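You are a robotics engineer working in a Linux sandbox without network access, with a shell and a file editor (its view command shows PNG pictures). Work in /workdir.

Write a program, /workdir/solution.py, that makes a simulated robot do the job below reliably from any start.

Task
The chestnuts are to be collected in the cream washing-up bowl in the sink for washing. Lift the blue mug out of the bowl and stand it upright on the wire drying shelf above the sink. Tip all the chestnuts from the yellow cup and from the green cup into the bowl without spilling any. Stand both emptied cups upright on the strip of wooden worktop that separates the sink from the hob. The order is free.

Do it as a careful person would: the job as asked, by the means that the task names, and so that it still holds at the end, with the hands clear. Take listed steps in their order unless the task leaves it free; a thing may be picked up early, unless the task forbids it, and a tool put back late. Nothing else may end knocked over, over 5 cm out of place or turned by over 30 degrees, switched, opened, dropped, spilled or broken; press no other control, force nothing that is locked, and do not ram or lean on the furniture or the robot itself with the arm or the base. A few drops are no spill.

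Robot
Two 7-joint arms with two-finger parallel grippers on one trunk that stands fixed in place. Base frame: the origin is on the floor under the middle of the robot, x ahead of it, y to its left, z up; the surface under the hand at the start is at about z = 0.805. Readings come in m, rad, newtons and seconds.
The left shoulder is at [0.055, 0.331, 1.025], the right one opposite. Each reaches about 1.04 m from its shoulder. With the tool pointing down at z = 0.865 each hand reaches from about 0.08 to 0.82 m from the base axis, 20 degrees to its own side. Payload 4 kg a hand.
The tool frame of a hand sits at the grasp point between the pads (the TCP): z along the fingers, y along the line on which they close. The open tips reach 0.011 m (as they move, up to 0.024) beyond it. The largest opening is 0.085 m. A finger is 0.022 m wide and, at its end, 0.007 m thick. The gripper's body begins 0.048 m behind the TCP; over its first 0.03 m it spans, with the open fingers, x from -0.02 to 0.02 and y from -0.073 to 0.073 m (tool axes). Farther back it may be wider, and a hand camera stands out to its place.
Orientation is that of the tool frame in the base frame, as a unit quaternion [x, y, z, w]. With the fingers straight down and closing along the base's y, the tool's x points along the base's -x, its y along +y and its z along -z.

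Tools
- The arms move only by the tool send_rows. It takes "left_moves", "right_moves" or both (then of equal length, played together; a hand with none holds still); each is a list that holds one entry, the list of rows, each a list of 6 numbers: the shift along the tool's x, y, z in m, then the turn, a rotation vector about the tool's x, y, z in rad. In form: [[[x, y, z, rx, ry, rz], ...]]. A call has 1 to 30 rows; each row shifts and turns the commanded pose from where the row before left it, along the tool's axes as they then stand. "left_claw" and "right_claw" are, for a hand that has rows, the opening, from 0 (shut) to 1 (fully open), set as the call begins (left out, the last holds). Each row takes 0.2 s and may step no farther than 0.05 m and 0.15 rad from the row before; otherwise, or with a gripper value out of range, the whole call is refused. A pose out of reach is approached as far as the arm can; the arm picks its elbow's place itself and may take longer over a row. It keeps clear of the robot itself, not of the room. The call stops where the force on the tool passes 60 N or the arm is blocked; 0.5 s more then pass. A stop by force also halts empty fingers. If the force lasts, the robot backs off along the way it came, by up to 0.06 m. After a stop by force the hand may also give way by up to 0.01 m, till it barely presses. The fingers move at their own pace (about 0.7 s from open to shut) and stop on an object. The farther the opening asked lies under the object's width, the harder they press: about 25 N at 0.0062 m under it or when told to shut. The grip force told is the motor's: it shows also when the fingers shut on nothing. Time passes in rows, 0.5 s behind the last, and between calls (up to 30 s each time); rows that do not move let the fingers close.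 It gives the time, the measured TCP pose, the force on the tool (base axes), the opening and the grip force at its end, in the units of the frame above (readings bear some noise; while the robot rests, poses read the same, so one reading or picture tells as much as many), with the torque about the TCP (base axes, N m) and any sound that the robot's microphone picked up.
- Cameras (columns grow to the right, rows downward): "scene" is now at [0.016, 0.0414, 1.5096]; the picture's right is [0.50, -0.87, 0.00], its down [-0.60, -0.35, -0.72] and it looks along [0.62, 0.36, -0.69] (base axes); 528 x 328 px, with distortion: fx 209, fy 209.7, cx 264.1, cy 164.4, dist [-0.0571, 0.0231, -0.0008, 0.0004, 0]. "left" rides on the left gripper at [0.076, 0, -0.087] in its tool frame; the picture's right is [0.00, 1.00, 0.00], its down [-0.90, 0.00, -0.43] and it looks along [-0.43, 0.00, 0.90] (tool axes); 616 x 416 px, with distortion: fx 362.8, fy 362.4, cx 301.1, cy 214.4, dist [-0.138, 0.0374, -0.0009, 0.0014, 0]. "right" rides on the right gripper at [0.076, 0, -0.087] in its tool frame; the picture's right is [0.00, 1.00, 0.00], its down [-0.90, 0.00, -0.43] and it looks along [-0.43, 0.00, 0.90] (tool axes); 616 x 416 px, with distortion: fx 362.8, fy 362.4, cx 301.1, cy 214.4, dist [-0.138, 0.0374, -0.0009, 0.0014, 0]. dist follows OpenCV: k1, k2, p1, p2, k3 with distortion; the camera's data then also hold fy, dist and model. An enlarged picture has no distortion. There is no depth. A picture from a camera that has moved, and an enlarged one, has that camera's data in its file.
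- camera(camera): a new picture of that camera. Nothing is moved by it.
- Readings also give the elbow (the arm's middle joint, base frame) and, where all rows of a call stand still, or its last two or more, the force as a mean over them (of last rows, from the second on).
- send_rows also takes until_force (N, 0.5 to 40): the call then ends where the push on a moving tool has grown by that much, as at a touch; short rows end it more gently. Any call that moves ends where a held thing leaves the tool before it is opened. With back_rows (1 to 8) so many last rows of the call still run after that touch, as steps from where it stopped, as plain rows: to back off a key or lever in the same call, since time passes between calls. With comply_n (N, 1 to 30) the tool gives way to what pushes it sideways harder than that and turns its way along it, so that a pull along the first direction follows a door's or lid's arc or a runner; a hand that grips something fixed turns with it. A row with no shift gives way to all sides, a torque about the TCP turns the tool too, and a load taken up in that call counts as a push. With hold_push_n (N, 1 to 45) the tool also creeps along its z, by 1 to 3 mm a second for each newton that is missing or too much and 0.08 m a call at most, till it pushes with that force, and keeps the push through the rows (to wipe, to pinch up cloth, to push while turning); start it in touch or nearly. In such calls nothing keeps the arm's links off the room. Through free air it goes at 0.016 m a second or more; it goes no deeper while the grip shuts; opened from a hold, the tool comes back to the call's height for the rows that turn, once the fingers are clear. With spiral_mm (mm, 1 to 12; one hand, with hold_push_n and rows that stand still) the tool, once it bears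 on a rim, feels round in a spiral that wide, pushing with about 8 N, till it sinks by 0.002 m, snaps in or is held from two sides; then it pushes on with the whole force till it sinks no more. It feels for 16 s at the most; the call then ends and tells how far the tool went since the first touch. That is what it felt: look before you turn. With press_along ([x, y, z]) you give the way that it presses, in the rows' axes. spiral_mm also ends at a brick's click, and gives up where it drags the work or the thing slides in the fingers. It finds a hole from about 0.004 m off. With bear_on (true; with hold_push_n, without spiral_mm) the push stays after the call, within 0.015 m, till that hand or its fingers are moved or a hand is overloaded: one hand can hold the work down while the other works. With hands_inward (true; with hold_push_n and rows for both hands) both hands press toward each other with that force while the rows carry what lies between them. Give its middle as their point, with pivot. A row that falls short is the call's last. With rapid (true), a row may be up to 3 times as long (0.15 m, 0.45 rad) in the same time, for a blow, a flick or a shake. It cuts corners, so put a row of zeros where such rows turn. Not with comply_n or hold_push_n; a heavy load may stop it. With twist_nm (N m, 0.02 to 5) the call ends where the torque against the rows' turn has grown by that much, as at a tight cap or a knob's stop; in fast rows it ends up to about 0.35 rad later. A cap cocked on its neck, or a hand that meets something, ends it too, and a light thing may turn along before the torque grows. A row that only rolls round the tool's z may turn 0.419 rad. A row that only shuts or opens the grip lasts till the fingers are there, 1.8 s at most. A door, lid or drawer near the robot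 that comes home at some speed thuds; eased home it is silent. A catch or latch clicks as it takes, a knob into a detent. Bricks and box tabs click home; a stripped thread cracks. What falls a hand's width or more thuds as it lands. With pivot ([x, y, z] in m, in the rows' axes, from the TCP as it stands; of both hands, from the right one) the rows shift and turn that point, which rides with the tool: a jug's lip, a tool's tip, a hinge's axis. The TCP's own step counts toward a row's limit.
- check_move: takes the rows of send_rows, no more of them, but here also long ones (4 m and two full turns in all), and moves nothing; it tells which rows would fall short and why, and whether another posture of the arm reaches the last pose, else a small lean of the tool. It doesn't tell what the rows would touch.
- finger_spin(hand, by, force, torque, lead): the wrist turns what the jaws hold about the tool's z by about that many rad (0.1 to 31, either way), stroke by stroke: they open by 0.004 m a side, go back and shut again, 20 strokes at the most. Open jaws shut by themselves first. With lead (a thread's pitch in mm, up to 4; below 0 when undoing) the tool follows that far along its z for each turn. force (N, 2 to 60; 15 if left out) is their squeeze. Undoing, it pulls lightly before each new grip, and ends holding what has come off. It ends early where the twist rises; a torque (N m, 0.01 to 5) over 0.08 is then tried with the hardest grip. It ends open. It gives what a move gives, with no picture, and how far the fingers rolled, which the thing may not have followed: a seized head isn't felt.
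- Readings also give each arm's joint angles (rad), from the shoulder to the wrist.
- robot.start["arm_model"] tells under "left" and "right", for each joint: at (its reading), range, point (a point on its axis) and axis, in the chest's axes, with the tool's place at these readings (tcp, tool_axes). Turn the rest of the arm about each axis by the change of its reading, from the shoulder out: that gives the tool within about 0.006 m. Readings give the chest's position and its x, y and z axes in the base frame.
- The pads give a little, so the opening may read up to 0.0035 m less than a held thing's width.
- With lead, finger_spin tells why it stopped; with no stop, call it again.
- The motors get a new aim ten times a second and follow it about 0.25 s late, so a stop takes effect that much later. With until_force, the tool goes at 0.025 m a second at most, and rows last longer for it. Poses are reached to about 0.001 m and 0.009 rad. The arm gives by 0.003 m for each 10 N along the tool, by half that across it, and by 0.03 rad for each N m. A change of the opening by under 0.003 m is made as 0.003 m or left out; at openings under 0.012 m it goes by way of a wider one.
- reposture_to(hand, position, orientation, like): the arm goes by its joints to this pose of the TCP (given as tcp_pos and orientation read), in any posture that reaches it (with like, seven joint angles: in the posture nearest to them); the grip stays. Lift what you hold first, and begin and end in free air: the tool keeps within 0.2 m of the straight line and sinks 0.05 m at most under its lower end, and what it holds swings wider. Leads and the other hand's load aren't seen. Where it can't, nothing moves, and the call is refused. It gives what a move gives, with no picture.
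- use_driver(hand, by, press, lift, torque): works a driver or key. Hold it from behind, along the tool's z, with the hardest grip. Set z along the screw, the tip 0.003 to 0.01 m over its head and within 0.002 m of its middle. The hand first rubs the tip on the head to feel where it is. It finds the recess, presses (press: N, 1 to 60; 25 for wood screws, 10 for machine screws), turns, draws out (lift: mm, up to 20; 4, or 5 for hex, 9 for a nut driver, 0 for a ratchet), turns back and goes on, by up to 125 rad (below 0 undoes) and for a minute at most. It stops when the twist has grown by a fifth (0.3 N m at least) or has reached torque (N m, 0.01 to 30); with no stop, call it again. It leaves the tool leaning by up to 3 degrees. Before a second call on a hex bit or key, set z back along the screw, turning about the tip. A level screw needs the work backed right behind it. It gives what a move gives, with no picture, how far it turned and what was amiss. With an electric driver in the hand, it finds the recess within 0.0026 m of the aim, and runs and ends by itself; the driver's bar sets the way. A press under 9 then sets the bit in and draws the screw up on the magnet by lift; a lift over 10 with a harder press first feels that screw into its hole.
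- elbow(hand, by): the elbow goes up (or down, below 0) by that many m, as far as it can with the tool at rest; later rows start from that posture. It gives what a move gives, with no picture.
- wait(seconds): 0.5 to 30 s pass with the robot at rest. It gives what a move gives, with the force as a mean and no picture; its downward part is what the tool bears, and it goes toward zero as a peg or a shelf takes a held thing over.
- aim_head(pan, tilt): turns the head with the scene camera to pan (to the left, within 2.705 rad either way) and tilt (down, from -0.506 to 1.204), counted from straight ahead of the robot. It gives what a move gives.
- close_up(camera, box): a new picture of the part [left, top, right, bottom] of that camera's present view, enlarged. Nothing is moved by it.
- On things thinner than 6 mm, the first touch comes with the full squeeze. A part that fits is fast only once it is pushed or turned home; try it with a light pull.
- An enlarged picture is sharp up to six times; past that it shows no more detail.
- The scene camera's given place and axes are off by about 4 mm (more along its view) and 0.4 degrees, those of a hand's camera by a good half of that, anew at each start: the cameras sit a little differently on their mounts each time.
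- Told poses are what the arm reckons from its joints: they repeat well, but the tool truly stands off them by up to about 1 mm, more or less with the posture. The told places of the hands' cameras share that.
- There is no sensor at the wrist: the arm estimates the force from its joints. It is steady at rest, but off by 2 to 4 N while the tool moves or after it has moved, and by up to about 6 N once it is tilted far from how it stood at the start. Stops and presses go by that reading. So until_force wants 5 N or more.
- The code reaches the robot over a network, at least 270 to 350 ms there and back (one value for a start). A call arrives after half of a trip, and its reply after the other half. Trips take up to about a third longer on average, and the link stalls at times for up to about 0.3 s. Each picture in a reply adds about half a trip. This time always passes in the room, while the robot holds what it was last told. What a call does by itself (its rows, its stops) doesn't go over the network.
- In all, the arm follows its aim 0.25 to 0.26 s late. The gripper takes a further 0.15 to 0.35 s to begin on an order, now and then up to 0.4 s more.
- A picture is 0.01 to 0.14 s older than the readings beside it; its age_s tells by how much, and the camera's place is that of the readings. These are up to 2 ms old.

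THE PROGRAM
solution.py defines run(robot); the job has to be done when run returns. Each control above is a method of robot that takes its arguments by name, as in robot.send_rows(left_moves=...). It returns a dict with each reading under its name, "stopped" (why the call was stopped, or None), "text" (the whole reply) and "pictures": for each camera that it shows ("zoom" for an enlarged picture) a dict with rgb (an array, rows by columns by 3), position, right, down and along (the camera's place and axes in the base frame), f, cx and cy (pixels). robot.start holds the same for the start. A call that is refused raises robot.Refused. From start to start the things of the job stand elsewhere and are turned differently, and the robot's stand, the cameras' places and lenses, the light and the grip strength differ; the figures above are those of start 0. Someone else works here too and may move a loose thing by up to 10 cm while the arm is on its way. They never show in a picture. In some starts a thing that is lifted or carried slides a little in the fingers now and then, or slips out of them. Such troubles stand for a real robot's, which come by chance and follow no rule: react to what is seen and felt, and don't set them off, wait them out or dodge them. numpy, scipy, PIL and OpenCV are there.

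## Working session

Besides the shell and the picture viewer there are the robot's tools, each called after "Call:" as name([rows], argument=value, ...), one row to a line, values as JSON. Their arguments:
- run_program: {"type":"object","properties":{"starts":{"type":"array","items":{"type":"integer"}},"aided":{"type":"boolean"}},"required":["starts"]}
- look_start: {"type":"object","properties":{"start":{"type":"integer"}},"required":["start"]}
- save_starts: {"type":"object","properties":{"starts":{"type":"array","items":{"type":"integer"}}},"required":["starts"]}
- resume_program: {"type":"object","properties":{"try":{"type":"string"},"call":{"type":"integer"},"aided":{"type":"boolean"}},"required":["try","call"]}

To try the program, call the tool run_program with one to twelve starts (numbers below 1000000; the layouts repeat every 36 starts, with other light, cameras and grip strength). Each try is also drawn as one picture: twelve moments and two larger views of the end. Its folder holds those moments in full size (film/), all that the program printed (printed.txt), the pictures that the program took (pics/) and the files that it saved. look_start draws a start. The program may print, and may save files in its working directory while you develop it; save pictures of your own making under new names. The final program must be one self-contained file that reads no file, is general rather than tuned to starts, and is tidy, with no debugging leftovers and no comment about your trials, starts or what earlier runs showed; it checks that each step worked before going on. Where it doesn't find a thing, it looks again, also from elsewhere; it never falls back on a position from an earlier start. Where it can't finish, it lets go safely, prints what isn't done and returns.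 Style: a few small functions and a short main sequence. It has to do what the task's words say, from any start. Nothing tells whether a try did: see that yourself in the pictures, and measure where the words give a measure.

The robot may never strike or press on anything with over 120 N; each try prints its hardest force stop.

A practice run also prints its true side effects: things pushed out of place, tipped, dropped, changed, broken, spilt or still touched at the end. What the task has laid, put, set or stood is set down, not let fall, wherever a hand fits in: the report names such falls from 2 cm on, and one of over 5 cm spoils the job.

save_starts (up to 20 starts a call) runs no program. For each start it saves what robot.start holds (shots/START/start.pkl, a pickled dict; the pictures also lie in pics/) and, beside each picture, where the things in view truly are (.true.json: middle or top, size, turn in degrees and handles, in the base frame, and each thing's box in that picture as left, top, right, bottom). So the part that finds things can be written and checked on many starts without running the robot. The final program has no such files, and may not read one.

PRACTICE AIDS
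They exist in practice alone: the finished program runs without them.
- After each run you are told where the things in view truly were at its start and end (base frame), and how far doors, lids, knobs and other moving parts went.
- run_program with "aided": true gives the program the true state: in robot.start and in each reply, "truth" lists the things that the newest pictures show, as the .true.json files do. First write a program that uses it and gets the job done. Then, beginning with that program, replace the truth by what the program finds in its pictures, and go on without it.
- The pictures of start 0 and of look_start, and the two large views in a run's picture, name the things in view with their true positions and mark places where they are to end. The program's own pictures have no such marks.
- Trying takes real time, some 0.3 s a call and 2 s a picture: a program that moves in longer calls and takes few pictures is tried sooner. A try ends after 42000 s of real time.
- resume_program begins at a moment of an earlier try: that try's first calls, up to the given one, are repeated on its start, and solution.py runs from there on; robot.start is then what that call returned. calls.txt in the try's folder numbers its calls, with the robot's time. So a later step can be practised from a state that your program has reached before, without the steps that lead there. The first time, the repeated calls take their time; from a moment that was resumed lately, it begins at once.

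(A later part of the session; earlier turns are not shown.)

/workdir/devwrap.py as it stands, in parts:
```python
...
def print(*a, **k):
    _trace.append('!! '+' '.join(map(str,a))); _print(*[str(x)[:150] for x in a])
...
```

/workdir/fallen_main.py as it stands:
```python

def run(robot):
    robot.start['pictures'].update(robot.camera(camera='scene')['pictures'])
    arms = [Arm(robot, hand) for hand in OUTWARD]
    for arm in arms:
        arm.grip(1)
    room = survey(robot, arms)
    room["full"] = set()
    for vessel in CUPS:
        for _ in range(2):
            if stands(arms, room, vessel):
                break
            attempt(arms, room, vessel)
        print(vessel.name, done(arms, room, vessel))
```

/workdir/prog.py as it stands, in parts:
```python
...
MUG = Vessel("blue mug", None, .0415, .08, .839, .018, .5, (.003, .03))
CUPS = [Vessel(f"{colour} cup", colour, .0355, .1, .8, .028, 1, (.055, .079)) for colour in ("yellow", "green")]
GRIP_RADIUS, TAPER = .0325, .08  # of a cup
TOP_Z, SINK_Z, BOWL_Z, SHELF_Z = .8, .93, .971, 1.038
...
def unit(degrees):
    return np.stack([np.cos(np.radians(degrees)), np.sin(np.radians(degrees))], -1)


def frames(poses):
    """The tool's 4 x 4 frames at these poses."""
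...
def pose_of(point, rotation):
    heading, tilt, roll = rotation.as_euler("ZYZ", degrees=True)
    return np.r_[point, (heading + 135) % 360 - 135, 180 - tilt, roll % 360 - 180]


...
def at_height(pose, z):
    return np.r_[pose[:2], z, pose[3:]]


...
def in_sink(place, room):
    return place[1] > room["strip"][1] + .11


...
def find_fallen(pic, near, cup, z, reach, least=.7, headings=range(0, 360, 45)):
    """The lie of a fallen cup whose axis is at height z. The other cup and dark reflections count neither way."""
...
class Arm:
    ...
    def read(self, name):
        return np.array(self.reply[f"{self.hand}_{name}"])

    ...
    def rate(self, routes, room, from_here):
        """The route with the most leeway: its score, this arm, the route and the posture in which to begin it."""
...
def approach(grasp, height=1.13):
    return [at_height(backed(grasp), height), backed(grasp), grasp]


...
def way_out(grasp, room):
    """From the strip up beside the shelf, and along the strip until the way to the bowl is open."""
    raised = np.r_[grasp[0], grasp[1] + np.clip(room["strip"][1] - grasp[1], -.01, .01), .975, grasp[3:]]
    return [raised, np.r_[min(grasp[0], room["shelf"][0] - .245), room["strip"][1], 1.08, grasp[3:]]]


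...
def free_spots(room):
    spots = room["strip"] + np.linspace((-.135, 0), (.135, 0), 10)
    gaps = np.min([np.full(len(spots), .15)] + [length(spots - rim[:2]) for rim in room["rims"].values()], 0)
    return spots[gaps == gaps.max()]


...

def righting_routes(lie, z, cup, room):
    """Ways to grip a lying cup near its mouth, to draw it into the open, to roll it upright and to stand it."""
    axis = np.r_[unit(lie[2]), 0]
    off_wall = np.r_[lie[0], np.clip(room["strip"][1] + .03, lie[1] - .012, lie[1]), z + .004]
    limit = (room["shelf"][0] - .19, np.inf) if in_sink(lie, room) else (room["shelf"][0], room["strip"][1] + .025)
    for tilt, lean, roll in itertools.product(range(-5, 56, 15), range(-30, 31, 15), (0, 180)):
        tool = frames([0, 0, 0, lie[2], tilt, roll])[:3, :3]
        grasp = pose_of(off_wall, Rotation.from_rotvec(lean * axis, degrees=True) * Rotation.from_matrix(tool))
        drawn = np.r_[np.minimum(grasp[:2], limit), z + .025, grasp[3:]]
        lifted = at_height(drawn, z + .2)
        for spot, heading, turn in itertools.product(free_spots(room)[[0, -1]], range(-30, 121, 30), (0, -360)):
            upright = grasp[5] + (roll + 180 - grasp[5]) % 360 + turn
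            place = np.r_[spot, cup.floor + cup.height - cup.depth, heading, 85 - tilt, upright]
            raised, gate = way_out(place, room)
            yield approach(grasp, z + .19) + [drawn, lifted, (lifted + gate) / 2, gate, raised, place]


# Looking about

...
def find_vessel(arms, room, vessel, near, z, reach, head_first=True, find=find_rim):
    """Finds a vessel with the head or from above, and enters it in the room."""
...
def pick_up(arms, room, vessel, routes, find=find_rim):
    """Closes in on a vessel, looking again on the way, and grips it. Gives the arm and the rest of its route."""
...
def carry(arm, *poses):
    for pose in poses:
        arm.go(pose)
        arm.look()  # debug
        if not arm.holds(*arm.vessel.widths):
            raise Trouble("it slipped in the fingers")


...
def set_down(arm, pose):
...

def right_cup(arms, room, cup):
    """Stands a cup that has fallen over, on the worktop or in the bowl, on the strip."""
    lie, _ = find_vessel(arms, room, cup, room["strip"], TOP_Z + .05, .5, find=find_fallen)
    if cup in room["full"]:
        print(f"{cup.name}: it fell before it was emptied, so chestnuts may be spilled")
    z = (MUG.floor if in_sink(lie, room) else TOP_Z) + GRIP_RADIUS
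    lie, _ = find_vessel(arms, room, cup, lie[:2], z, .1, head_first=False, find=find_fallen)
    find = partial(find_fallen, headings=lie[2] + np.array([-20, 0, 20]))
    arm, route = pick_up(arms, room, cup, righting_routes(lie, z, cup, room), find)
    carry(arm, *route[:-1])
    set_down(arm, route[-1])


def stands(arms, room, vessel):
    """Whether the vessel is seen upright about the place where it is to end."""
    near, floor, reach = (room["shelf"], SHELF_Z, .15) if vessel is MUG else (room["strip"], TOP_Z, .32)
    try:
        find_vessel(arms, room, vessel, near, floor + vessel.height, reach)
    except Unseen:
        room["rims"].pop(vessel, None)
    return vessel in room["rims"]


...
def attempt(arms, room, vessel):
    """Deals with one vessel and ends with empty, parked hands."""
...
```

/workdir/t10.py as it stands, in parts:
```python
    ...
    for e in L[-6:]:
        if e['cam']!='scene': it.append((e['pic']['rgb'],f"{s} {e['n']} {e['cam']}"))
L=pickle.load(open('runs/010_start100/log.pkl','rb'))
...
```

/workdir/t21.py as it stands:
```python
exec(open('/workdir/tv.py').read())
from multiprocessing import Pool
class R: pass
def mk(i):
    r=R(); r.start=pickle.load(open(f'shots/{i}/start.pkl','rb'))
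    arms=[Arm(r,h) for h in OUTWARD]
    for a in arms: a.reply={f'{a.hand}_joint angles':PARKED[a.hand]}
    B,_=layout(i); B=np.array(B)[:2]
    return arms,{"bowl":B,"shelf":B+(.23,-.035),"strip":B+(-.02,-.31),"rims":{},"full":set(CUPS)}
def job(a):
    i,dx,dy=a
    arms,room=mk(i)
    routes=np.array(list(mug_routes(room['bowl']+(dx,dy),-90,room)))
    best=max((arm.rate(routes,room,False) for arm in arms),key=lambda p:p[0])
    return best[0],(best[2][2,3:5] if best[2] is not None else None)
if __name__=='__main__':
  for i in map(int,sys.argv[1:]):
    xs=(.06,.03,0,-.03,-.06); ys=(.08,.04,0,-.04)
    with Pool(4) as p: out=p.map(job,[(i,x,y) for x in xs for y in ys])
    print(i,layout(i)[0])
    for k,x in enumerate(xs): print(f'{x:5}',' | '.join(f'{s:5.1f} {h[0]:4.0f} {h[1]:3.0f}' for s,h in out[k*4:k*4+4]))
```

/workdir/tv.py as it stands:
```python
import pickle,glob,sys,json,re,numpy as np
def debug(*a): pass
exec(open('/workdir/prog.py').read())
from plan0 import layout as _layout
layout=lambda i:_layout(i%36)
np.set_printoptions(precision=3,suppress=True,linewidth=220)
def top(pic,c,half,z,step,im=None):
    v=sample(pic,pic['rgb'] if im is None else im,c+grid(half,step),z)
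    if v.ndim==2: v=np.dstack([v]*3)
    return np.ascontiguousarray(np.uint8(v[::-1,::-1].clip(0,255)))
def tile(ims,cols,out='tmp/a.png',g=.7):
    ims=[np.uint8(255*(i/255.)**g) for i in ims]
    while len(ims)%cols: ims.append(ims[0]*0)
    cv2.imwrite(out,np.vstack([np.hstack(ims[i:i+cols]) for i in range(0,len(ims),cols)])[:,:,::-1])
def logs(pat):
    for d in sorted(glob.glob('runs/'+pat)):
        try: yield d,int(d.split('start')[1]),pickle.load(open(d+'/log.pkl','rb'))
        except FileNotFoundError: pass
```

```bash
cd /workdir && cat > t25.py <<'EOF'
exec(open('/workdir/t21.py').read().split("def job")[0])
ims=[]
for d,i,L in list(logs('010_start82'))+list(logs('010_start88')):
    B=np.array(layout(i)[0]); S=B+(-.02,-.31)
    e=[e for e in L if e['cam']=='zoom'][-1]
    tr=[t for x in L[::-1] for t in (x['truth'] or []) if 'cup' in str(t.get('name',''))][:3]
    print(i,B,S,[(t['name'],t.get('middle')) for t in tr])
    for e in [e for e in L if e['cam'] in('zoom','scene')][-6:]:
        print(e['cam'],e['n'],find_fallen(e['pic'],S+(.25,0),CUPS[1],.8325,.25))
    ims.append(top([e for e in L if e['cam']=='zoom'][-1]['pic'],S+(.15,0),.3,.83,.0015))
    ims.append(top([e for e in L if e['cam']=='scene'][-1]['pic'],S+(.15,0),.3,.83,.0015))
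tile(ims,4)
EOF
python t25.py; grep -n "left the tool" runs/010_start8[28]/trace.txt | cut -c1-140
```

```text
82 [0.62 0.09] [ 0.6  -0.22] [('plastic cup', None), ('plastic cup', None), ('plastic cup', None)]
scene 314 [  0.97   -0.189 277.379]
scene 316 [  0.975  -0.189 281.328]
zoom 317 [  0.973  -0.186 276.817]
scene 319 [  0.976  -0.188 279.37 ]
zoom 320 [  0.972  -0.187 279.363]
scene 334 [  0.975  -0.188 278.781]
88 [0.67 0.09] [ 0.65 -0.22] [('plastic cup', None), ('plastic cup', None), ('plastic cup', None)]
scene 313 [ 1.024 -0.289 99.938]
scene 315 [  1.014  -0.257 287.624]
zoom 316 [  1.007  -0.255 288.273]
scene 318 [  1.01   -0.257 290.853]
zoom 319 [  1.006  -0.254 290.326]
scene 333 [  1.012  -0.258 288.949]
runs/010_start82/trace.txt:169:  #132 279.9 carry r [ 0.688 -0.226  0.977] w0.0283 g1.5 F[0.6, -0.2, 1.3] q[-0.04  0.71  0.34  1.58 -1.42  1
runs/010_start82/trace.txt:170:!! green cup: stopped in row 7 (right hand): the held thing left the tool; the commanded pose is now the meas
```

View /workdir/tmp/a.png

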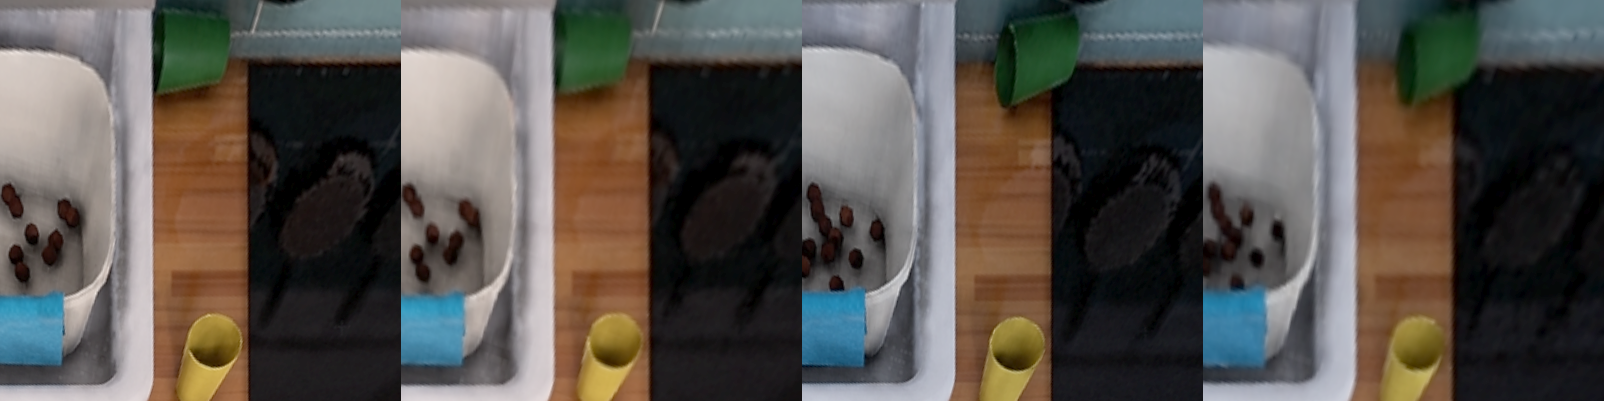

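```bash
cd /workdir && cp prog.py old/prog_044.py && python - <<'EOF'
s=open('prog.py').read()
def rep(a,b):
    global s
    assert s.count(a)==1,a
    s=s.replace(a,b)
rep(s[s.index('def righting_routes'):s.index('# Looking about')],'''def lying_grips(lie, z, room):
    """Ways to grip a lying cup across, from behind its heading, and to lift it out: tilt, roll and route."""
    axis = np.r_[unit(lie[2]), 0]
    off_wall = np.r_[lie[0], np.clip(room["strip"][1] + .03, lie[1] - .012, lie[1]), z + .004]
    limit = (room["shelf"][0] - .19, np.inf) if in_sink(lie, room) else (room["shelf"][0], room["strip"][1] + .025)
    for tilt, lean, roll in itertools.product(range(-5, 56, 15), range(-30, 31, 15), (0, 180)):
        tool = frames([0, 0, 0, lie[2], tilt, roll])[:3, :3]
        grasp = pose_of(off_wall, Rotation.from_rotvec(lean * axis, degrees=True) * Rotation.from_matrix(tool))
        drawn = np.r_[np.minimum(grasp[:2], limit), z + .025, grasp[3:]]
        yield tilt, roll, approach(grasp, z + .19) + [drawn, at_height(drawn, z + .2)]


def onward(route, place, room):
    """A route, continued to a place on the worktop."""
    raised, gate = way_out(place, room)
    return route + [(route[-1] + gate) / 2, gate, raised, place]


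def righting_routes(lie, z, cup, room):
    """Ways to take a lying cup near its mouth, to roll it upright and to stand it on the strip."""
    choices = lying_grips(lie, z, room), free_spots(room)[[0, -1]], range(-30, 121, 30), (0, -360)
    for (tilt, roll, lift), spot, heading, turn in itertools.product(*choices):
        upright = lift[-1][5] + (roll + 180 - lift[-1][5]) % 360 + turn
        yield onward(lift, np.r_[spot, cup.floor + cup.height - cup.depth, heading, 85 - tilt, upright], room)


def fetching_routes(lie, z, cup, room):
    """Ways to take a lying cup near its foot and to lay it down beside the strip, with room all round."""
    foot = np.r_[lie[:2] + .038 * unit(lie[2]), lie[2] + 180]
    for (_, _, lift), heading in itertools.product(lying_grips(foot, z, room), range(-60, 121, 30)):
        yield onward(lift, np.r_[room["strip"] - (.03, .16), cup.floor + GRIP_RADIUS, heading, lift[-1][4:]], room)


''')
rep(s[s.index('def right_cup'):s.index('def stands')],'''def shift_fallen(arms, room, cup, lie, z, routes):
    room["rims"][cup] = np.r_[lie[:2], z]
    find = partial(find_fallen, headings=lie[2] + np.array([-20, 0, 20]))
    arm, route = pick_up(arms, room, cup, routes(lie, z, cup, room), find)
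    carry(arm, *route[:-1])
    set_down(arm, route[-1])


def right_cup(arms, room, cup):
    """Stands a fallen cup on the strip or, if its mouth is out of reach, fetches it for the next attempt."""
    lie, _ = find_vessel(arms, room, cup, room["strip"], TOP_Z + .05, .5, find=find_fallen)
    if cup in room["full"]:
        print(f"{cup.name}: it fell before it was emptied, so chestnuts may be spilled")
    z = (MUG.floor if in_sink(lie, room) else TOP_Z) + GRIP_RADIUS
    lie, _ = find_vessel(arms, room, cup, lie[:2], z, .1, head_first=False, find=find_fallen)
    try:
        shift_fallen(arms, room, cup, lie, z, righting_routes)
    except NoWay:
        shift_fallen(arms, room, cup, lie, z, fetching_routes)


''')
rep('(.055, .079)','(.052, .079)')
open('prog.py','w').write(s)
EOF
cat > t26.py <<'EOF'
exec(open('/workdir/t21.py').read().split("def job")[0])
arms,room=mk(27); room['rims'][CUPS[0]]=np.array([.471,.131,.9])
lie=np.array([.886,.093,210.])
routes=np.array(list(fetching_routes(lie,.8325,CUPS[1],room)))
for a in arms:
    s=a.rate(routes,room,False); print(a.hand,s[0],s[2])
EOF
python t26.py; cat prog.py fallen_main.py devwrap.py > solution.py
```

```text
left 0.21803040090553205 [[ 0.789  0.037  1.022 30.    55.     0.   ]
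 [ 0.789  0.037  0.888 30.    55.     0.   ]
 [ 0.853  0.074  0.837 30.    55.     0.   ]
 [ 0.85   0.074  0.858 30.    55.     0.   ]
 [ 0.85   0.074  1.032 30.    55.     0.   ]
 [ 0.71   0.102  1.056 45.    55.     0.   ]
 [ 0.57   0.13   1.08  60.    55.     0.   ]
 [ 0.57  -0.02   0.975 60.    55.     0.   ]
 [ 0.57  -0.03   0.833 60.    55.     0.   ]]
right 0.3149567352282245 [[ 0.789  0.037  1.022 30.    55.     0.   ]
 [ 0.789  0.037  0.888 30.    55.     0.   ]
 [ 0.853  0.074  0.837 30.    55.     0.   ]
 [ 0.85   0.074  0.858 30.    55.     0.   ]
 [ 0.85   0.074  1.032 30.    55.     0.   ]
 [ 0.71   0.102  1.056 60.    55.     0.   ]
 [ 0.57   0.13   1.08  90.    55.     0.   ]
 [ 0.57  -0.02   0.975 90.    55.     0.   ]
 [ 0.57  -0.03   0.833 90.    55.     0.   ]]
```

Call:
resume_program(try="044_start204039", call=120)

```text
start 204039: the program ran to its end; ended at 578 s after 159 calls; force stops 0; side effects: none; picture: runs/045_start204039/film.png
truly, at the start (base frame, m): enamel mug middle [0.62, 0.425, 0.879], turned -90.0 degrees; drying shelf top [0.85, 0.405, 1.038], turned -90.0 degrees; plastic cup middle [0.461, 0.174, 0.85], turned 35.0 degrees; washing up bowl middle [0.62, 0.44, 0.903], turned -90.0 degrees; worktop next to the sink top [0.6, 0.13, 0.8], turned -90.0 degrees; plastic cup middle [0.753, 0.088, 0.85], turned -7.0 degrees; dish cloth middle [0.472, 0.426, 0.931], its own corners [[0.468, 0.525, 0.883], [0.465, 0.335, 0.874], [0.482, 0.329, 0.909], [0.477, 0.515, 0.9]], 15% lying open
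truly, at the end (base frame, m): enamel mug middle [0.849, 0.343, 1.078], turned -12.0 degrees; drying shelf top [0.85, 0.405, 1.038], turned -90.0 degrees; plastic cup middle [0.471, 0.131, 0.85], turned 52.0 degrees; washing up bowl middle [0.62, 0.44, 0.903], turned -90.0 degrees; worktop next to the sink top [0.6, 0.13, 0.8], turned -90.0 degrees; plastic cup middle [0.661, 0.13, 0.85], turned 35.0 degrees; brass tap spout middle [0.484, 0.93, 1.133], turned to 3.0 degrees (shut -15.0, open 45.0); lid middle [0.528, -0.849, 1.024], turned -105.0 degrees; nook window middle [0.25, -0.925, 1.559], turned to 0.0 degrees (shut 0.0, open 70.0); whisk middle [0.684, -0.68, 0.937], turned -90.0 degrees
truly, parts that move: brass tap spout turns from -15 (shut) to 45 (open) degrees: 3 at the start, 3 to 3 on the way, 3 at the end; sink rail drying shelf turns from 0 (shut) to 88 (open) degrees: -0 at the start, -0 to -0 on the way, -0 at the end; sink rail drying rack slides from -30 (shut) to 0 (open) mm: 0 at the start, 0 to 0 on the way, -0 at the end; sink rail grater hook slides from -10 (shut) to 10 (open) mm: 0 at the start, 0 to 0 on the way, 0 at the end; pan rail first hook slides from -40 (shut) to 40 (open) mm: 0 at the start, 0 to 0 on the way, 0 at the end; sink rail caddy slides from -90 (shut) to 40 (open) mm: -0 at the start, -0 to -0 on the way, -0 at the end; pan rail second hook slides from -40 (shut) to 40 (open) mm: -0 at the start, -0 to -0 on the way, -0 at the end; nook window turns from 0 (shut) to 70 (open) degrees: 0 at the start, 0 to 0 on the way, 0 at the end
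yellow cup True
green cup: stopped in row 9 (right hand): the held thing left the tool; the commanded pose is now the measured one
green cup True
```

```bash
cd /workdir && grep -vE "pic |from_above|posture|find_(shelf|strip|bowl)" runs/045_start204039/trace.txt | cut -c1-150 | sed -n 14,110p | grep -vE "genexpr.*(20|45)\.0, 0\.0\]$"
```

```text
  #31 315.2 grip l [0.431 0.175 1.154] w0.0853 g0.0 F[-0.6, 0.7, 1.2] q[ 0.12 -0.04 -0.21  1.61 -0.08  1.22  0.2 ]  
      find_rim peak [ 0.255 -0.227] -0.0 0.66
  #35 325.3 grip l [0.622 0.153 1.154] w0.0853 g0.0 F[-0.6, 1.2, 1.1] q[ 0.32  0.42  0.01  1.04  0.01  1.33 -0.05]  
      find_rim peak [0.826 0.08 ] 0.22 0.66
      find_rim peak [0.844 0.101] 0.24 0.66
      find_rim peak [0.476 0.135] 0.76 0.55
      find_rim peak [0.477 0.137] 0.84 0.66
      find_rim peak [0.826 0.096] 0.31 0.66
  #49 345.0 grip l [0.531 0.175 1.154] w0.0853 g0.1 F[0.7, 1.0, 1.8] q[ 0.14  0.19 -0.16  1.36 -0.05  1.25  0.24]  
      find_rim peak [ 0.255 -0.227] -0.0 0.66
  #53 354.9 grip l [0.431 0.175 1.153] w0.0853 g0.1 F[0.5, 2.0, 1.1] q[ 0.06 -0.03 -0.26  1.61 -0.08  1.23  0.21]  
      find_rim peak [ 0.255 -0.227] 0.0 0.66
  #57 364.8 grip l [0.622 0.153 1.154] w0.0853 g0.1 F[-0.1, -0.1, -0.3] q[ 0.32  0.42  0.02  1.04  0.01  1.34 -0.05]  
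      find_rim peak [0.827 0.08 ] 0.23 0.66
      find_rim peak [0.829 0.028] 0.23 0.66
      find_fallen peak [0.891 0.101] 1.0 0.6
      find_fallen peak [  0.877   0.096 211.63 ] 0.96 0.7
  #66 379.2 grip r [ 0.743 -0.039  1.023] w0.0853 g0.0 F[-2.1, -3.0, 3.1] q[-0.14  0.78 -0.79  1.29  0.34  0.52  0.29]  
      find_fallen peak [0.873 0.088] 1.0 0.6
      find_fallen peak [  0.885   0.098 211.096] 0.98 0.7
      <genexpr> left 210 score 0.2 min 0.83 [0.852, 0.079, 0.836, 31.096, 55.0, 0.0] [0.581, -0.031, 0.832, 60.0, 55.0, 0.0]
      <genexpr> right 300 score 0.29 min 0.83 [0.852, 0.079, 0.836, 31.096, 55.0, 0.0] [0.581, -0.031, 0.832, 90.0, 55.0, 0.0]
  #70 388.8 grip r [0.789 0.04  1.022] w0.0853 g0.1 F[-1.2, -1.2, 3.5] q[ 0.35  0.74 -0.15  1.28 -0.02  0.17  0.14]  
      find_fallen peak [0.897 0.102] 1.0 0.6
      find_fallen peak [  0.886   0.095 210.882] 0.98 0.55
  #72 391.8 pick_up r [0.791 0.038 0.889] w0.0853 g0.1 F[-1.9, -0.6, 3.4] q[ 0.33  0.93 -0.18  1.39  0.01 -0.13  0.16]  
      find_fallen peak [0.914 0.115] 1.0 0.6
      find_fallen peak [  0.888   0.096 210.145] 0.92 0.55
  #74 397.0 pick_up r [0.856 0.077 0.835] w0.0853 g0.0 F[-1.3, 0.5, 4.6] q[ 0.38  1.17 -0.16  1.03  0.02  0.    0.17]  
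  #75 399.2 grip r [0.856 0.077 0.836] w0.0656 g39.9 F[-0.4, 0.8, 3.7] q[ 0.38  1.16 -0.16  1.03  0.02  0.    0.17]  
  #76 400.4 carry r [0.849 0.076 0.857] w0.0656 g39.8 F[-0.8, 0.9, 0.4] q[ 0.38  1.11 -0.15  1.06  0.    0.02  0.15]  
  #78 403.5 carry r [0.845 0.079 1.033] w0.0656 g39.8 F[-0.2, -0.7, 1.9] q[ 0.41  0.9  -0.11  0.93 -0.01  0.37  0.11]  
  #80 406.8 carry r [0.713 0.103 1.056] w0.0656 g39.7 F[-0.5, 1.2, 2.5] q[ 0.03  0.83 -0.75  1.2  -0.06  0.44  0.75]  
  #82 410.2 carry r [0.59  0.126 1.077] w0.0017 g1.6 F[-2.7, -0.6, 3.6] q[-0.09  0.9  -1.05  1.19 -0.06  0.79  1.07] stopped in row 9 (right hand): th
!! green cup: stopped in row 9 (right hand): the held thing left the tool; the commanded pose is now the measured one
  #83 412.1 grip r [0.59  0.127 1.077] w0.0847 g0.1 F[-2.7, -1.2, 3.0] q[-0.09  0.9  -1.05  1.19 -0.06  0.78  1.07]  
  #84 413.2 let_go r [0.59  0.127 1.077] w0.0847 g0.1 F[-2.6, -1.2, 3.0] q[-0.09  0.9  -1.05  1.19 -0.06  0.78  1.07]  
  #85 414.6 let_go r [0.591 0.126 1.13 ] w0.0847 g0.0 F[-1.9, 0.6, 2.0] q[-0.06  0.85 -1.05  1.08 -0.07  0.91  1.01]  
      find_rim peak [0.66  0.134] 0.36 0.66
  #91 426.5 grip l [0.531 0.175 1.154] w0.0853 g0.2 F[0.2, 1.1, 1.0] q[ 0.16  0.19 -0.13  1.36 -0.06  1.25  0.24]  
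      find_rim peak [0.695 0.147] 0.27 0.66
  #95 436.8 grip l [0.431 0.175 1.154] w0.0853 g0.0 F[0.9, 0.8, 0.9] q[ 0.19 -0.04 -0.15  1.61 -0.08  1.23  0.2 ]  
      find_rim peak [0.649 0.17 ] 0.3 0.66
  #99 447.5 grip l [0.622 0.153 1.154] w0.0853 g0.0 F[-0.9, 1.8, 1.7] q[ 0.3   0.42 -0.01  1.04  0.02  1.33 -0.05]  
      find_rim peak [0.706 0.147] 0.23 0.66
      find_rim peak [0.66  0.137] 0.28 0.66
      find_rim peak [0.476 0.135] 0.81 0.55
      find_rim peak [0.477 0.135] 0.84 0.66
      find_rim peak [0.659 0.135] 0.3 0.66
  #113 467.3 grip l [0.531 0.175 1.154] w0.0853 g0.1 F[0.0, 1.4, 0.7] q[ 0.16  0.19 -0.13  1.37 -0.06  1.24  0.25]  
      find_rim peak [0.696 0.148] 0.27 0.66
  #117 477.8 grip l [0.431 0.175 1.154] w0.0853 g0.1 F[-0.6, 1.7, 0.8] q[ 0.07 -0.04 -0.26  1.61 -0.08  1.23  0.2 ]  
      find_rim peak [0.652 0.166] 0.29 0.66
  #121 489.6 grip l [0.622 0.153 1.153] w0.0853 g0.0 F[-0.5, 0.7, 0.3] q[ 0.32  0.42  0.01  1.04  0.01  1.33 -0.05]  
      find_rim peak [0.706 0.147] 0.22 0.66
      find_rim peak [0.662 0.135] 0.3 0.66
      find_fallen peak [0.671 0.173] 1.0 0.6
      find_fallen peak [  0.673   0.173 319.515] 0.97 0.7
  #130 505.9 grip l [0.584 0.197 1.086] w0.0853 g0.1 F[0.6, -0.4, 1.5] q[ 0.22  0.3  -0.03  1.44  0.    1.06  0.01]  
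      find_fallen peak [0.689 0.169] 0.99 0.6
      find_fallen peak [  0.685   0.169 320.834] 0.96 0.7
      <genexpr> left 2076 score -0.23 min 0.2 [0.685, 0.159, 0.836, 69.511, 15.793, -71.982] [0.656, 0.129, 0.872, 60.0, 90.0, 0.0]
      <genexpr> right 492 score -0.5 min -0.29 [0.685, 0.159, 0.836, 31.409, 31.475, -106.74] [0.656, 0.129, 0.872, 90.0, 75.0, 0.0]
  #134 523.6 grip l [0.677 0.136 1.023] w0.0853 g0.1 F[-1.6, 1.6, 0.6] q[ 0.53  0.92  0.39  0.53 -0.04  1.7  -2.76]  
      find_fallen peak [0.681 0.165] 0.99 0.6
      find_fallen peak [  0.68    0.167 320.79 ] 0.96 0.55
  #136 526.1 pick_up l [0.671 0.135 0.923] w0.0853 g0.0 F[-2.5, 0.8, 0.4] q[ 0.59  0.93  0.4   0.85 -0.04  1.4  -2.8 ]  
      find_fallen peak [0.684 0.167] 1.0 0.6
      find_fallen peak [  0.68    0.168 322.145] 0.92 0.55
  #138 531.3 pick_up l [0.679 0.158 0.836] w0.0853 g0.0 F[-1.6, -0.8, 0.9] q[ 0.56  1.    0.39  1.   -0.06  1.18 -2.79]  
  #139 533.6 grip l [0.679 0.158 0.837] w0.0697 g39.4 F[-2.1, -1.0, 3.6] q[ 0.56  1.    0.39  1.   -0.06  1.18 -2.79]  
  #140 534.9 carry l [0.679 0.153 0.857] w0.0697 g39.2 F[-1.7, -0.4, -1.8] q[ 0.57  0.99  0.4   0.95 -0.05  1.24 -2.79]  
```

```bash
cd /workdir && cat > force_fetch.py <<'EOF'

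_righting=righting_routes; _forced=set()
def righting_routes(lie, z, cup, room):
    if cup not in _forced:
        _forced.add(cup); print('lie',lie.round(3)); return [[np.array([3.,0,0,0,0,0])]*9]
    print('lie',lie.round(3))
    return _righting(lie, z, cup, room)
EOF
sed -i 's/for _ in range(2):/for _ in range(4):/' fallen_main.py
cat prog.py force_fetch.py fallen_main.py devwrap.py > solution.py; grep -n reposture runs/044_start207066/calls.txt | sed -n 8,16p; sed -n 70,84p runs/044_start207066/calls.txt | cut -c1-60; for r in runs/03[2-8]* runs/041*; do echo $r $(head -c 200 $r/calls.txt | head -1) $(grep -m1 -n . $r/trace.txt | cut -c1-60) $(wc -l < $r/calls.txt) $(grep -o '#[0-9]*' $r/trace.txt | tail -1); done
```

```text
37:37 91.6 s reposture_to
49:49 108.4 s reposture_to
77:77 177.5 s reposture_to
81:81 184.6 s reposture_to
84:84 191.0 s reposture_to
85:85 196.2 s reposture_to
88:88 202.6 s reposture_to
89:89 207.5 s reposture_to
92:92 213.6 s reposture_to
70 159.9 s aim_head
71 160.2 s camera
72 165.2 s send_rows
73 167.0 s send_rows
74 169.1 s send_rows
75 170.1 s send_rows
76 172.4 s send_rows
77 177.5 s reposture_to
78 179.1 s aim_head
79 179.5 s camera
80 179.9 s close_up
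81 184.6 s reposture_to
82 186.2 s send_rows
83 186.5 s camera
84 191.0 s reposture_to
runs/032_start73 1 8.0 s reposture_to 1: #1 pic scene 240 #98
runs/033_start86 1 8.0 s reposture_to 1: #1 pic scene 383 #184
runs/034_start86 1 8.0 s reposture_to 1: #1 pic scene 539 #310
runs/035_start77 1 8.3 s reposture_to 1: #1 pic scene 325 #74
runs/036_start77 1 8.3 s reposture_to 1: #1 pic scene 351 #100
runs/037_start86 1 8.0 s reposture_to 1: #1 pic scene 581 #352
runs/038_start77 1 8.3 s reposture_to 1: #1 pic scene 628 #353
runs/041_start107144 1 8.2 s reposture_to 1: #1 pic scene 185 #100
```

Call:
resume_program(try="044_start207066", call=77)

```text
start 207066: the program ran to its end; ended at 738 s after 257 calls; force stops 0; side effects: plastic beaker tipped; plastic beaker is still touched; plastic beaker was dropped, not set down; picture: runs/046_start207066/film.png
truly, at the start (base frame, m): enamel mug middle [0.52, 0.325, 0.879], turned -90.0 degrees; plastic cup middle [0.425, 0.065, 0.85], turned -121.0 degrees; washing up bowl middle [0.52, 0.34, 0.903], turned -90.0 degrees; worktop next to the sink top [0.5, 0.03, 0.8], turned -90.0 degrees; plastic cup middle [0.577, -0.017, 0.85], turned 157.0 degrees; dish cloth middle [0.373, 0.326, 0.931], its own corners [[0.368, 0.424, 0.883], [0.365, 0.235, 0.874], [0.382, 0.229, 0.909], [0.377, 0.415, 0.9]], 15% lying open
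truly, at the end (base frame, m): enamel mug middle [0.739, 0.37, 1.078], turned -3.0 degrees; drying shelf top [0.75, 0.305, 1.038], turned -90.0 degrees; plastic cup middle [0.159, 0.066, 0.772], turned -85.0 degrees; washing up bowl middle [0.52, 0.34, 0.903], turned -90.0 degrees; worktop next to the sink top [0.5, 0.03, 0.8], turned -90.0 degrees; plastic cup middle [0.577, -0.017, 0.85], turned 157.0 degrees; pan rail fourth hook middle [0.857, -0.685, 1.29], slid to -0.0 (shut -0.04, open 0.04); pan rail third hook middle [0.858, -0.471, 1.287], slid to 0.0 (shut -0.04, open 0.04); whisk middle [0.584, -0.78, 0.937], turned -90.0 degrees
truly, parts that move: brass tap spout turns from -15 (shut) to 45 (open) degrees: 3 at the start, 3 to 3 on the way, 3 at the end; brass tap hot handle turns from 0 (shut) to 120 (open) degrees: 0 at the start, 0 to 0 on the way, 0 at the end; brass tap cold handle turns from 0 (shut) to 120 (open) degrees: 0 at the start, 0 to 0 on the way, 0 at the end; pan rail third hook slides from -40 (shut) to 40 (open) mm: 0 at the start, 0 to 0 on the way, 0 at the end; sink rail drying shelf turns from 0 (shut) to 88 (open) degrees: -0 at the start, -0 to -0 on the way, -0 at the end; sink rail drying rack slides from -30 (shut) to 0 (open) mm: 0 at the start, 0 to 0 on the way, -0 at the end; sink rail grater hook slides from -10 (shut) to 10 (open) mm: 0 at the start, 0 to 0 on the way, 0 at the end; pan rail first hook slides from -40 (shut) to 40 (open) mm: 0 at the start, 0 to 0 on the way, 0 at the end
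lie [  0.194   0.071 186.351]
yellow cup: the fingers did not get hold of it
lie [  0.192   0.071 186.936]
yellow cup: it is not seen where it was
lie [  0.194   0.071 186.683]
yellow cup: it is not seen where it was
lie [  0.192   0.071 186.917]
yellow cup: it is not seen where it was
yellow cup False
green cup True
```

Call:
resume_program(try="032_start73", call=142)

```text
start 73: the program ran to its end; ended at 617 s after 171 calls; force stops 0; side effects: none; picture: runs/047_start73/film.png
truly, at the start (base frame, m): enamel mug middle [0.62, 0.125, 0.879], turned -90.0 degrees; plastic cup middle [0.441, -0.166, 0.85], turned -117.0 degrees; washing up bowl middle [0.62, 0.14, 0.903], turned -90.0 degrees; worktop next to the sink top [0.6, -0.17, 0.8], turned -90.0 degrees; plastic cup middle [0.591, -0.21, 0.85], turned 88.0 degrees; dish cloth middle [0.473, 0.126, 0.931], its own corners [[0.468, 0.224, 0.883], [0.465, 0.035, 0.874], [0.482, 0.029, 0.909], [0.477, 0.215, 0.9]], 15% lying open
truly, at the end (base frame, m): enamel mug middle [0.832, 0.161, 1.078], turned -51.0 degrees; drying shelf top [0.85, 0.105, 1.038], turned -90.0 degrees; plastic cup middle [0.771, -0.168, 0.85], turned -141.0 degrees; washing up bowl middle [0.62, 0.14, 0.903], turned -90.0 degrees; worktop next to the sink top [0.6, -0.17, 0.8], turned -90.0 degrees; plastic cup middle [0.601, -0.166, 0.85], turned 102.0 degrees
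truly, parts that move: sink rail drying shelf turns from 0 (shut) to 88 (open) degrees: -0 at the start, -0 to -0 on the way, -0 at the end; sink rail drying rack slides from -30 (shut) to 0 (open) mm: 0 at the start, 0 to 0 on the way, -0 at the end; sink rail caddy slides from -90 (shut) to 40 (open) mm: -0 at the start, -0 to -0 on the way, -0 at the end; brass tap spout turns from -15 (shut) to 45 (open) degrees: 3 at the start, 3 to 3 on the way, 3 at the end; brass tap hot handle turns from 0 (shut) to 120 (open) degrees: 0 at the start, 0 to 0 on the way, 0 at the end; brass tap cold handle turns from 0 (shut) to 120 (open) degrees: 0 at the start, 0 to 0 on the way, 0 at the end; kettle lid turns from 0 (shut) to 82 (open) degrees: -0 at the start, -0 to -0 on the way, -0 at the end; sink rail grater hook slides from -10 (shut) to 10 (open) mm: 0 at the start, 0 to 0 on the way, 0 at the end
yellow cup True
lie [  0.703  -0.124 198.729]
lie [  0.589  -0.292 258.457]
green cup True
```

Call:
resume_program(try="033_start86", call=199)

```text
start 86: the program ran to its end; ended at 1456 s after 519 calls; force stops 0; side effects: plastic beaker tipped; picture: runs/048_start86/film.png
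truly, at the start (base frame, m): enamel mug middle [0.67, 0.175, 0.879], turned -90.0 degrees; drying shelf top [0.9, 0.155, 1.038], turned -90.0 degrees; plastic cup middle [0.628, -0.099, 0.85], turned 120.0 degrees; washing up bowl middle [0.67, 0.19, 0.903], turned -90.0 degrees; plastic cup middle [0.756, -0.151, 0.85], turned 74.0 degrees; dish cloth middle [0.523, 0.176, 0.931], its own corners [[0.518, 0.274, 0.883], [0.515, 0.085, 0.874], [0.532, 0.079, 0.909], [0.527, 0.265, 0.9]], 15% lying open
truly, at the end (base frame, m): enamel mug middle [0.904, 0.211, 1.078], turned -13.0 degrees; drying shelf top [0.9, 0.155, 1.038], turned -90.0 degrees; plastic cup middle [0.997, -0.13, 0.833], turned 179.0 degrees; washing up bowl middle [0.67, 0.19, 0.903], turned -90.0 degrees; worktop next to the sink top [0.65, -0.12, 0.8], turned -90.0 degrees; plastic cup middle [0.522, -0.129, 0.85], turned -69.0 degrees; brass tap spout middle [0.534, 0.68, 1.133], turned to 3.0 degrees (shut -15.0, open 45.0)
truly, parts that move: brass tap spout turns from -15 (shut) to 45 (open) degrees: 3 at the start, 3 to 3 on the way, 3 at the end; brass tap hot handle turns from 0 (shut) to 120 (open) degrees: 0 at the start, 0 to 0 on the way, 0 at the end; brass tap cold handle turns from 0 (shut) to 120 (open) degrees: 0 at the start, 0 to 0 on the way, 0 at the end; sink rail drying shelf turns from 0 (shut) to 88 (open) degrees: -0 at the start, -0 to -0 on the way, -0 at the end; sink rail drying rack slides from -30 (shut) to 0 (open) mm: 0 at the start, 0 to 0 on the way, -0 at the end; sink rail grater hook slides from -10 (shut) to 10 (open) mm: 0 at the start, 0 to 0 on the way, 0 at the end; sink rail caddy slides from -90 (shut) to 40 (open) mm: -0 at the start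, -0 to -0 on the way, -0 at the end; pan rail first hook slides from -40 (shut) to 40 (open) mm: 0 at the start, 0 to 0 on the way, 0 at the end
lie [ 0.502 -0.206 91.579]
lie [  0.594  -0.299 392.179]
lie [ 0.799 -0.141 52.31 ]
yellow cup: it is not seen where it was
lie [ 0.798 -0.14  51.145]
yellow cup: it is not seen where it was
yellow cup False
lie [  0.753  -0.198 104.192]
green cup: the arm fell short
lie [ 0.751 -0.198 91.528]
green cup True
```

```bash
cd /workdir && grep -vE "pic |from_above|posture|find_(shelf|strip|bowl|rim)" runs/048_start86/trace.txt | grep -vE "genexpr.*(20|45)\.0, 0\.0\]$" | grep -vE "grip [lr] .*w0.085" | sed -E 's/ q\[[^]]*\]//' | cut -c1-170 | sed -n 1,75p
```

```text
      find_fallen peak [ 0.499 -0.204] 1.0 0.6
      find_fallen peak [ 0.49  -0.207 93.816] 0.92 0.7
      find_fallen peak [ 0.498 -0.187] 1.0 0.6
      find_fallen peak [ 0.502 -0.206 91.579] 0.92 0.7
!! lie [ 0.502 -0.206 91.579]
      <genexpr> left 234 score -0.17 min 0.07 [0.501, -0.168, 0.836, -59.389, 28.905, 32.376] [0.625, -0.288, 0.832, -60.0, 28.905, 32.376]
      <genexpr> right 924 score 0.73 min 0.93 [0.501, -0.168, 0.836, 91.579, 5.0, 0.0] [0.625, -0.288, 0.832, 30.0, 5.0, 0.0]
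      find_fallen peak [ 0.494 -0.166] 0.98 0.6
      find_fallen peak [ 0.498 -0.213 90.46 ] 0.83 0.55
  #80 569.5 pick_up r [ 0.497 -0.183  0.926] w0.0851 g0.1 F[0.7, -0.4, 2.5]  
      find_fallen peak [ 0.51  -0.237] 1.0 0.6
      find_fallen peak [ 0.502 -0.213 91.74 ] 0.81 0.55
  #82 575.3 pick_up r [ 0.5   -0.174  0.837] w0.0851 g0.0 F[-0.7, -2.4, 0.3]  
  #83 577.5 grip r [ 0.5   -0.174  0.838] w0.065 g43.9 F[-0.4, -2.3, 2.6]  
  #84 578.9 carry r [ 0.5   -0.175  0.857] w0.065 g43.6 F[0.5, -0.2, 0.6]  
  #86 582.8 carry r [ 0.501 -0.168  1.032] w0.065 g43.5 F[-2.0, -1.3, 0.4]  
  #88 586.2 carry r [ 0.562 -0.148  1.056] w0.065 g43.8 F[0.2, 1.1, 0.0]  
  #90 589.4 carry r [ 0.625 -0.128  1.08 ] w0.065 g44.0 F[0.7, 0.2, -0.6]  
  #92 593.5 carry r [ 0.625 -0.278  0.975] w0.065 g43.6 F[1.2, 0.5, 0.8]  
  #94 595.9 set_down r [ 0.625 -0.288  0.878] w0.065 g44.4 F[-0.5, 0.2, 0.5]  
  #95 600.7 lower r [ 0.626 -0.287  0.842] w0.065 g44.1 F[0.1, 0.9, 1.8] stopped in row 20 (right hand): the force on the tool changed by as much as was asked; the comman
  #96 602.2 lower r [ 0.626 -0.287  0.842] w0.065 g43.8 F[-0.7, -0.1, -0.5] stopped in row 3 (right hand): the force on the tool changed by as much as was asked; the comm
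  #98 605.7 let_go r [ 0.618 -0.292  0.932] w0.0851 g0.1 F[0.9, 0.1, 1.4]  
  #99 608.6 let_go r [ 0.618 -0.29   1.13 ] w0.0851 g0.0 F[-0.9, 1.8, 0.9]  
      find_fallen peak [ 0.607 -0.268] 1.0 0.6
      find_fallen peak [ 0.578 -0.291 29.115] 1.0 0.7
      find_fallen peak [ 0.626 -0.279] 1.0 0.6
      find_fallen peak [  0.594  -0.299 392.179] 0.88 0.7
!! lie [  0.594  -0.299 392.179]
      <genexpr> left 180 score -0.51 min -0.29 [0.594, -0.299, 0.836, -38.396, 31.475, 106.74] [0.79, -0.128, 0.872, 0.0, 75.0, 0.0]
      <genexpr> right 2424 score 0.95 min 1.17 [0.594, -0.299, 0.836, 32.179, 10.0, 180.0] [0.79, -0.128, 0.872, 60.0, 75.0, 0.0]
      find_fallen peak [ 0.626 -0.279] 1.0 0.6
      find_fallen peak [  0.589  -0.299 385.939] 0.86 0.55
  #164 735.8 pick_up r [ 0.576 -0.307  0.925] w0.0851 g0.0 F[1.5, 0.2, 2.0]  
      find_fallen peak [ 0.633 -0.275] 1.0 0.6
      find_fallen peak [  0.591  -0.299 390.02 ] 0.84 0.55
  #166 740.9 pick_up r [ 0.591 -0.299  0.836] w0.0851 g0.1 F[-0.3, 1.8, 1.0]  
  #167 743.4 grip r [ 0.591 -0.299  0.837] w0.0699 g43.8 F[-0.5, 1.7, 1.0]  
  #168 745.6 carry r [ 0.59  -0.299  0.858] w0.068 g42.9 F[-0.1, -0.2, 1.0]  
  #170 748.8 carry r [ 0.595 -0.299  1.032] w0.068 g43.3 F[-0.7, 2.1, 0.0]  
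  #172 756.2 carry r [ 0.617 -0.231  1.052] w0.068 g43.3 F[0.1, 0.7, 0.3]  
  #173 758.7 carry r [ 0.623 -0.214  1.057] w0.068 g43.2 F[1.3, -1.0, 1.2]  
  #175 766.1 carry r [ 0.646 -0.146  1.075] w0.068 g42.9 F[0.1, 0.7, 1.8]  
  #176 768.6 carry r [ 0.653 -0.127  1.079] w0.068 g43.4 F[1.9, 0.9, 3.0]  
  #178 772.3 carry r [ 0.789 -0.128  0.975] w0.0661 g43.0 F[1.5, 2.0, 1.6]  
  #180 774.3 set_down r [ 0.791 -0.128  0.917] w0.0661 g42.9 F[0.1, 1.6, 3.2]  
  #181 777.0 lower r [ 0.791 -0.128  0.905] w0.0661 g43.0 F[1.1, 2.2, 2.6] stopped in row 10 (right hand): the force on the tool changed by as much as was asked; the comm
  #182 778.6 lower r [ 0.79  -0.127  0.906] w0.0661 g43.4 F[0.4, 1.7, 3.9] stopped in row 3 (right hand): the force on the tool changed by as much as was asked; the comma
  #184 783.0 let_go r [ 0.747 -0.203  0.927] w0.0851 g0.0 F[0.7, 1.9, 3.0]  
  #185 786.1 let_go r [ 0.747 -0.203  1.13 ] w0.0851 g0.1 F[0.7, 1.0, 0.9]  
      find_fallen peak [ 0.807 -0.124] 1.0 0.6
      find_fallen peak [ 0.809 -0.152 90.778] 0.85 0.7
      find_fallen peak [ 0.801 -0.136] 0.86 0.6
      find_fallen peak [  0.806  -0.117 219.511] 0.65 0.7
      find_fallen peak [ 0.809 -0.152] 0.98 0.6
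      find_fallen peak [ 0.799 -0.141 52.31 ] 0.71 0.7
!! lie [ 0.799 -0.141 52.31 ]
      <genexpr> right 1512 score 0.88 min 1.1 [0.799, -0.141, 0.836, 52.31, 55.0, 0.0] [0.52, -0.128, 0.872, 90.0, 30.0, 180.0]
      find_fallen peak [ 0.791 -0.149] 0.85 0.6
      find_fallen peak [ 0.787 -0.136 36.23 ] 0.62 0.55
  #254 928.4 pick_up r [ 0.742 -0.194  0.888] w0.0851 g0.2 F[1.5, 1.1, 0.3]  
      find_fallen peak [ 0.847 -0.116] 0.96 0.6
      find_fallen peak [  0.818  -0.13  166.411] 0.57 0.55
!! yellow cup: it is not seen where it was
  #257 931.8 let_go r [ 0.713 -0.23   0.92 ] w0.0851 g0.1 F[1.2, 0.1, 2.2]  
  #258 935.0 let_go r [ 0.714 -0.23   1.13 ] w0.0851 g0.0 F[-0.3, 2.4, 3.0]  
      find_fallen peak [ 0.815 -0.128] 1.0 0.6
      find_fallen peak [ 0.805 -0.152 85.487] 0.85 0.7
      find_fallen peak [ 0.805 -0.136] 0.89 0.6
      find_fallen peak [  0.807  -0.117 223.364] 0.66 0.7
      find_fallen peak [ 0.805 -0.152] 0.95 0.6
      find_fallen peak [ 0.798 -0.14  51.145] 0.71 0.7
!! lie [ 0.798 -0.14  51.145]
      <genexpr> right 1512 score 0.88 min 1.1 [0.798, -0.14, 0.836, 51.145, 55.0, 0.0] [0.52, -0.128, 0.872, 90.0, 30.0, 180.0]
      find_fallen peak [ 0.79  -0.148] 0.88 0.6
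```

View /workdir/runs/046_start207066/film.png

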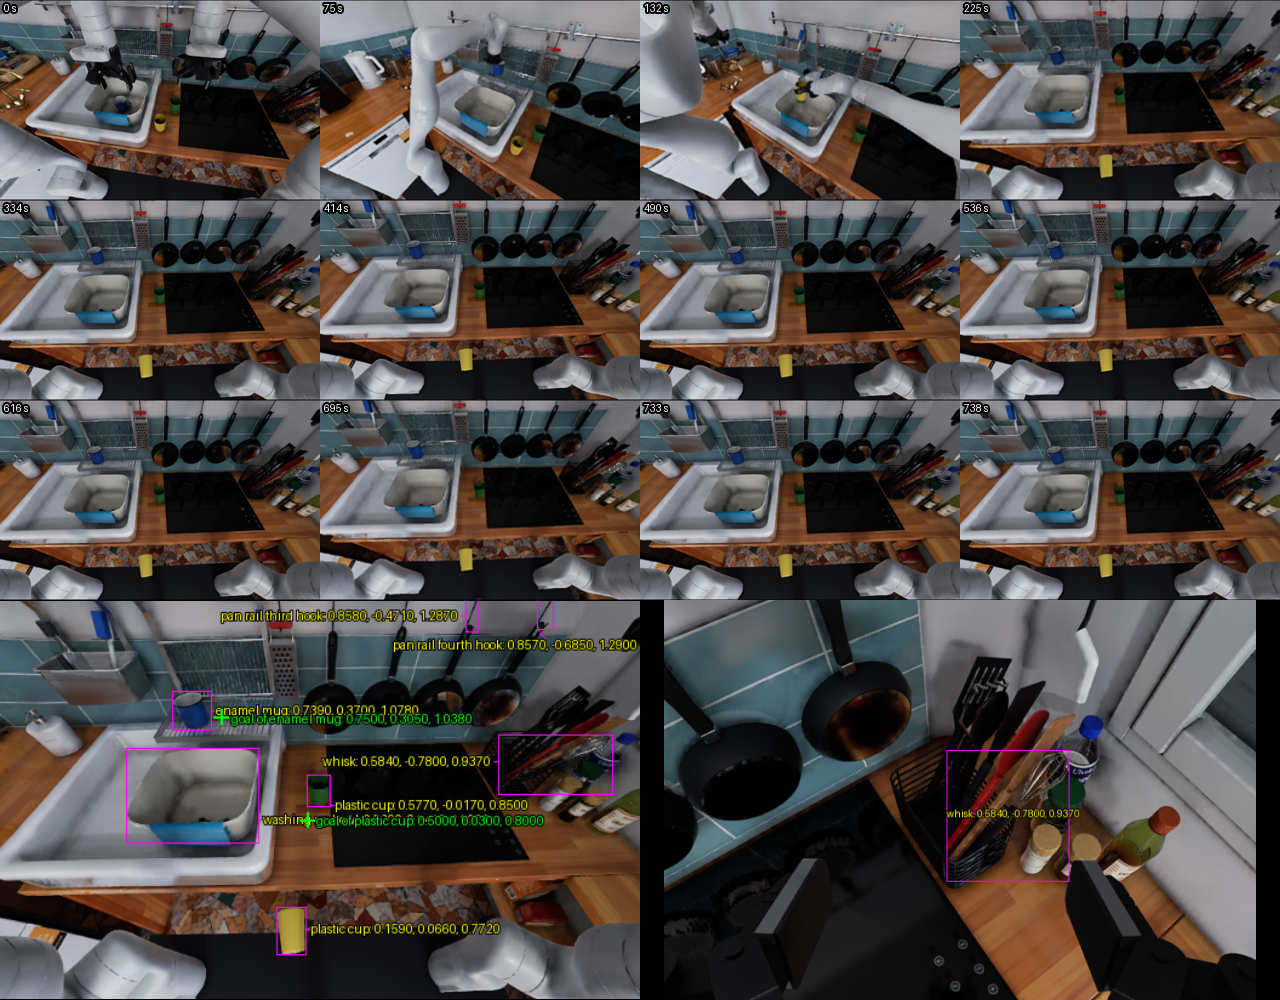

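```bash
cd /workdir && cat > t27.py <<'EOF'
exec(open('/workdir/tv.py').read())
d,i,L=next(logs(sys.argv[1])); lo,hi=int(sys.argv[2]),int(sys.argv[3])
ims=[]
for e in L:
    if lo<=e['n']<=hi and e['cam']!='scene':
        im=cv2.resize(e['pic']['rgb'],(400,270)); cv2.putText(im,f"{e['n']} {e['cam']}",(4,16),0,.55,(255,0,0),2); ims.append(im)
tile(ims[:12],4)
EOF
python t27.py 048_start86 160 200
```

```text
(no output)
```

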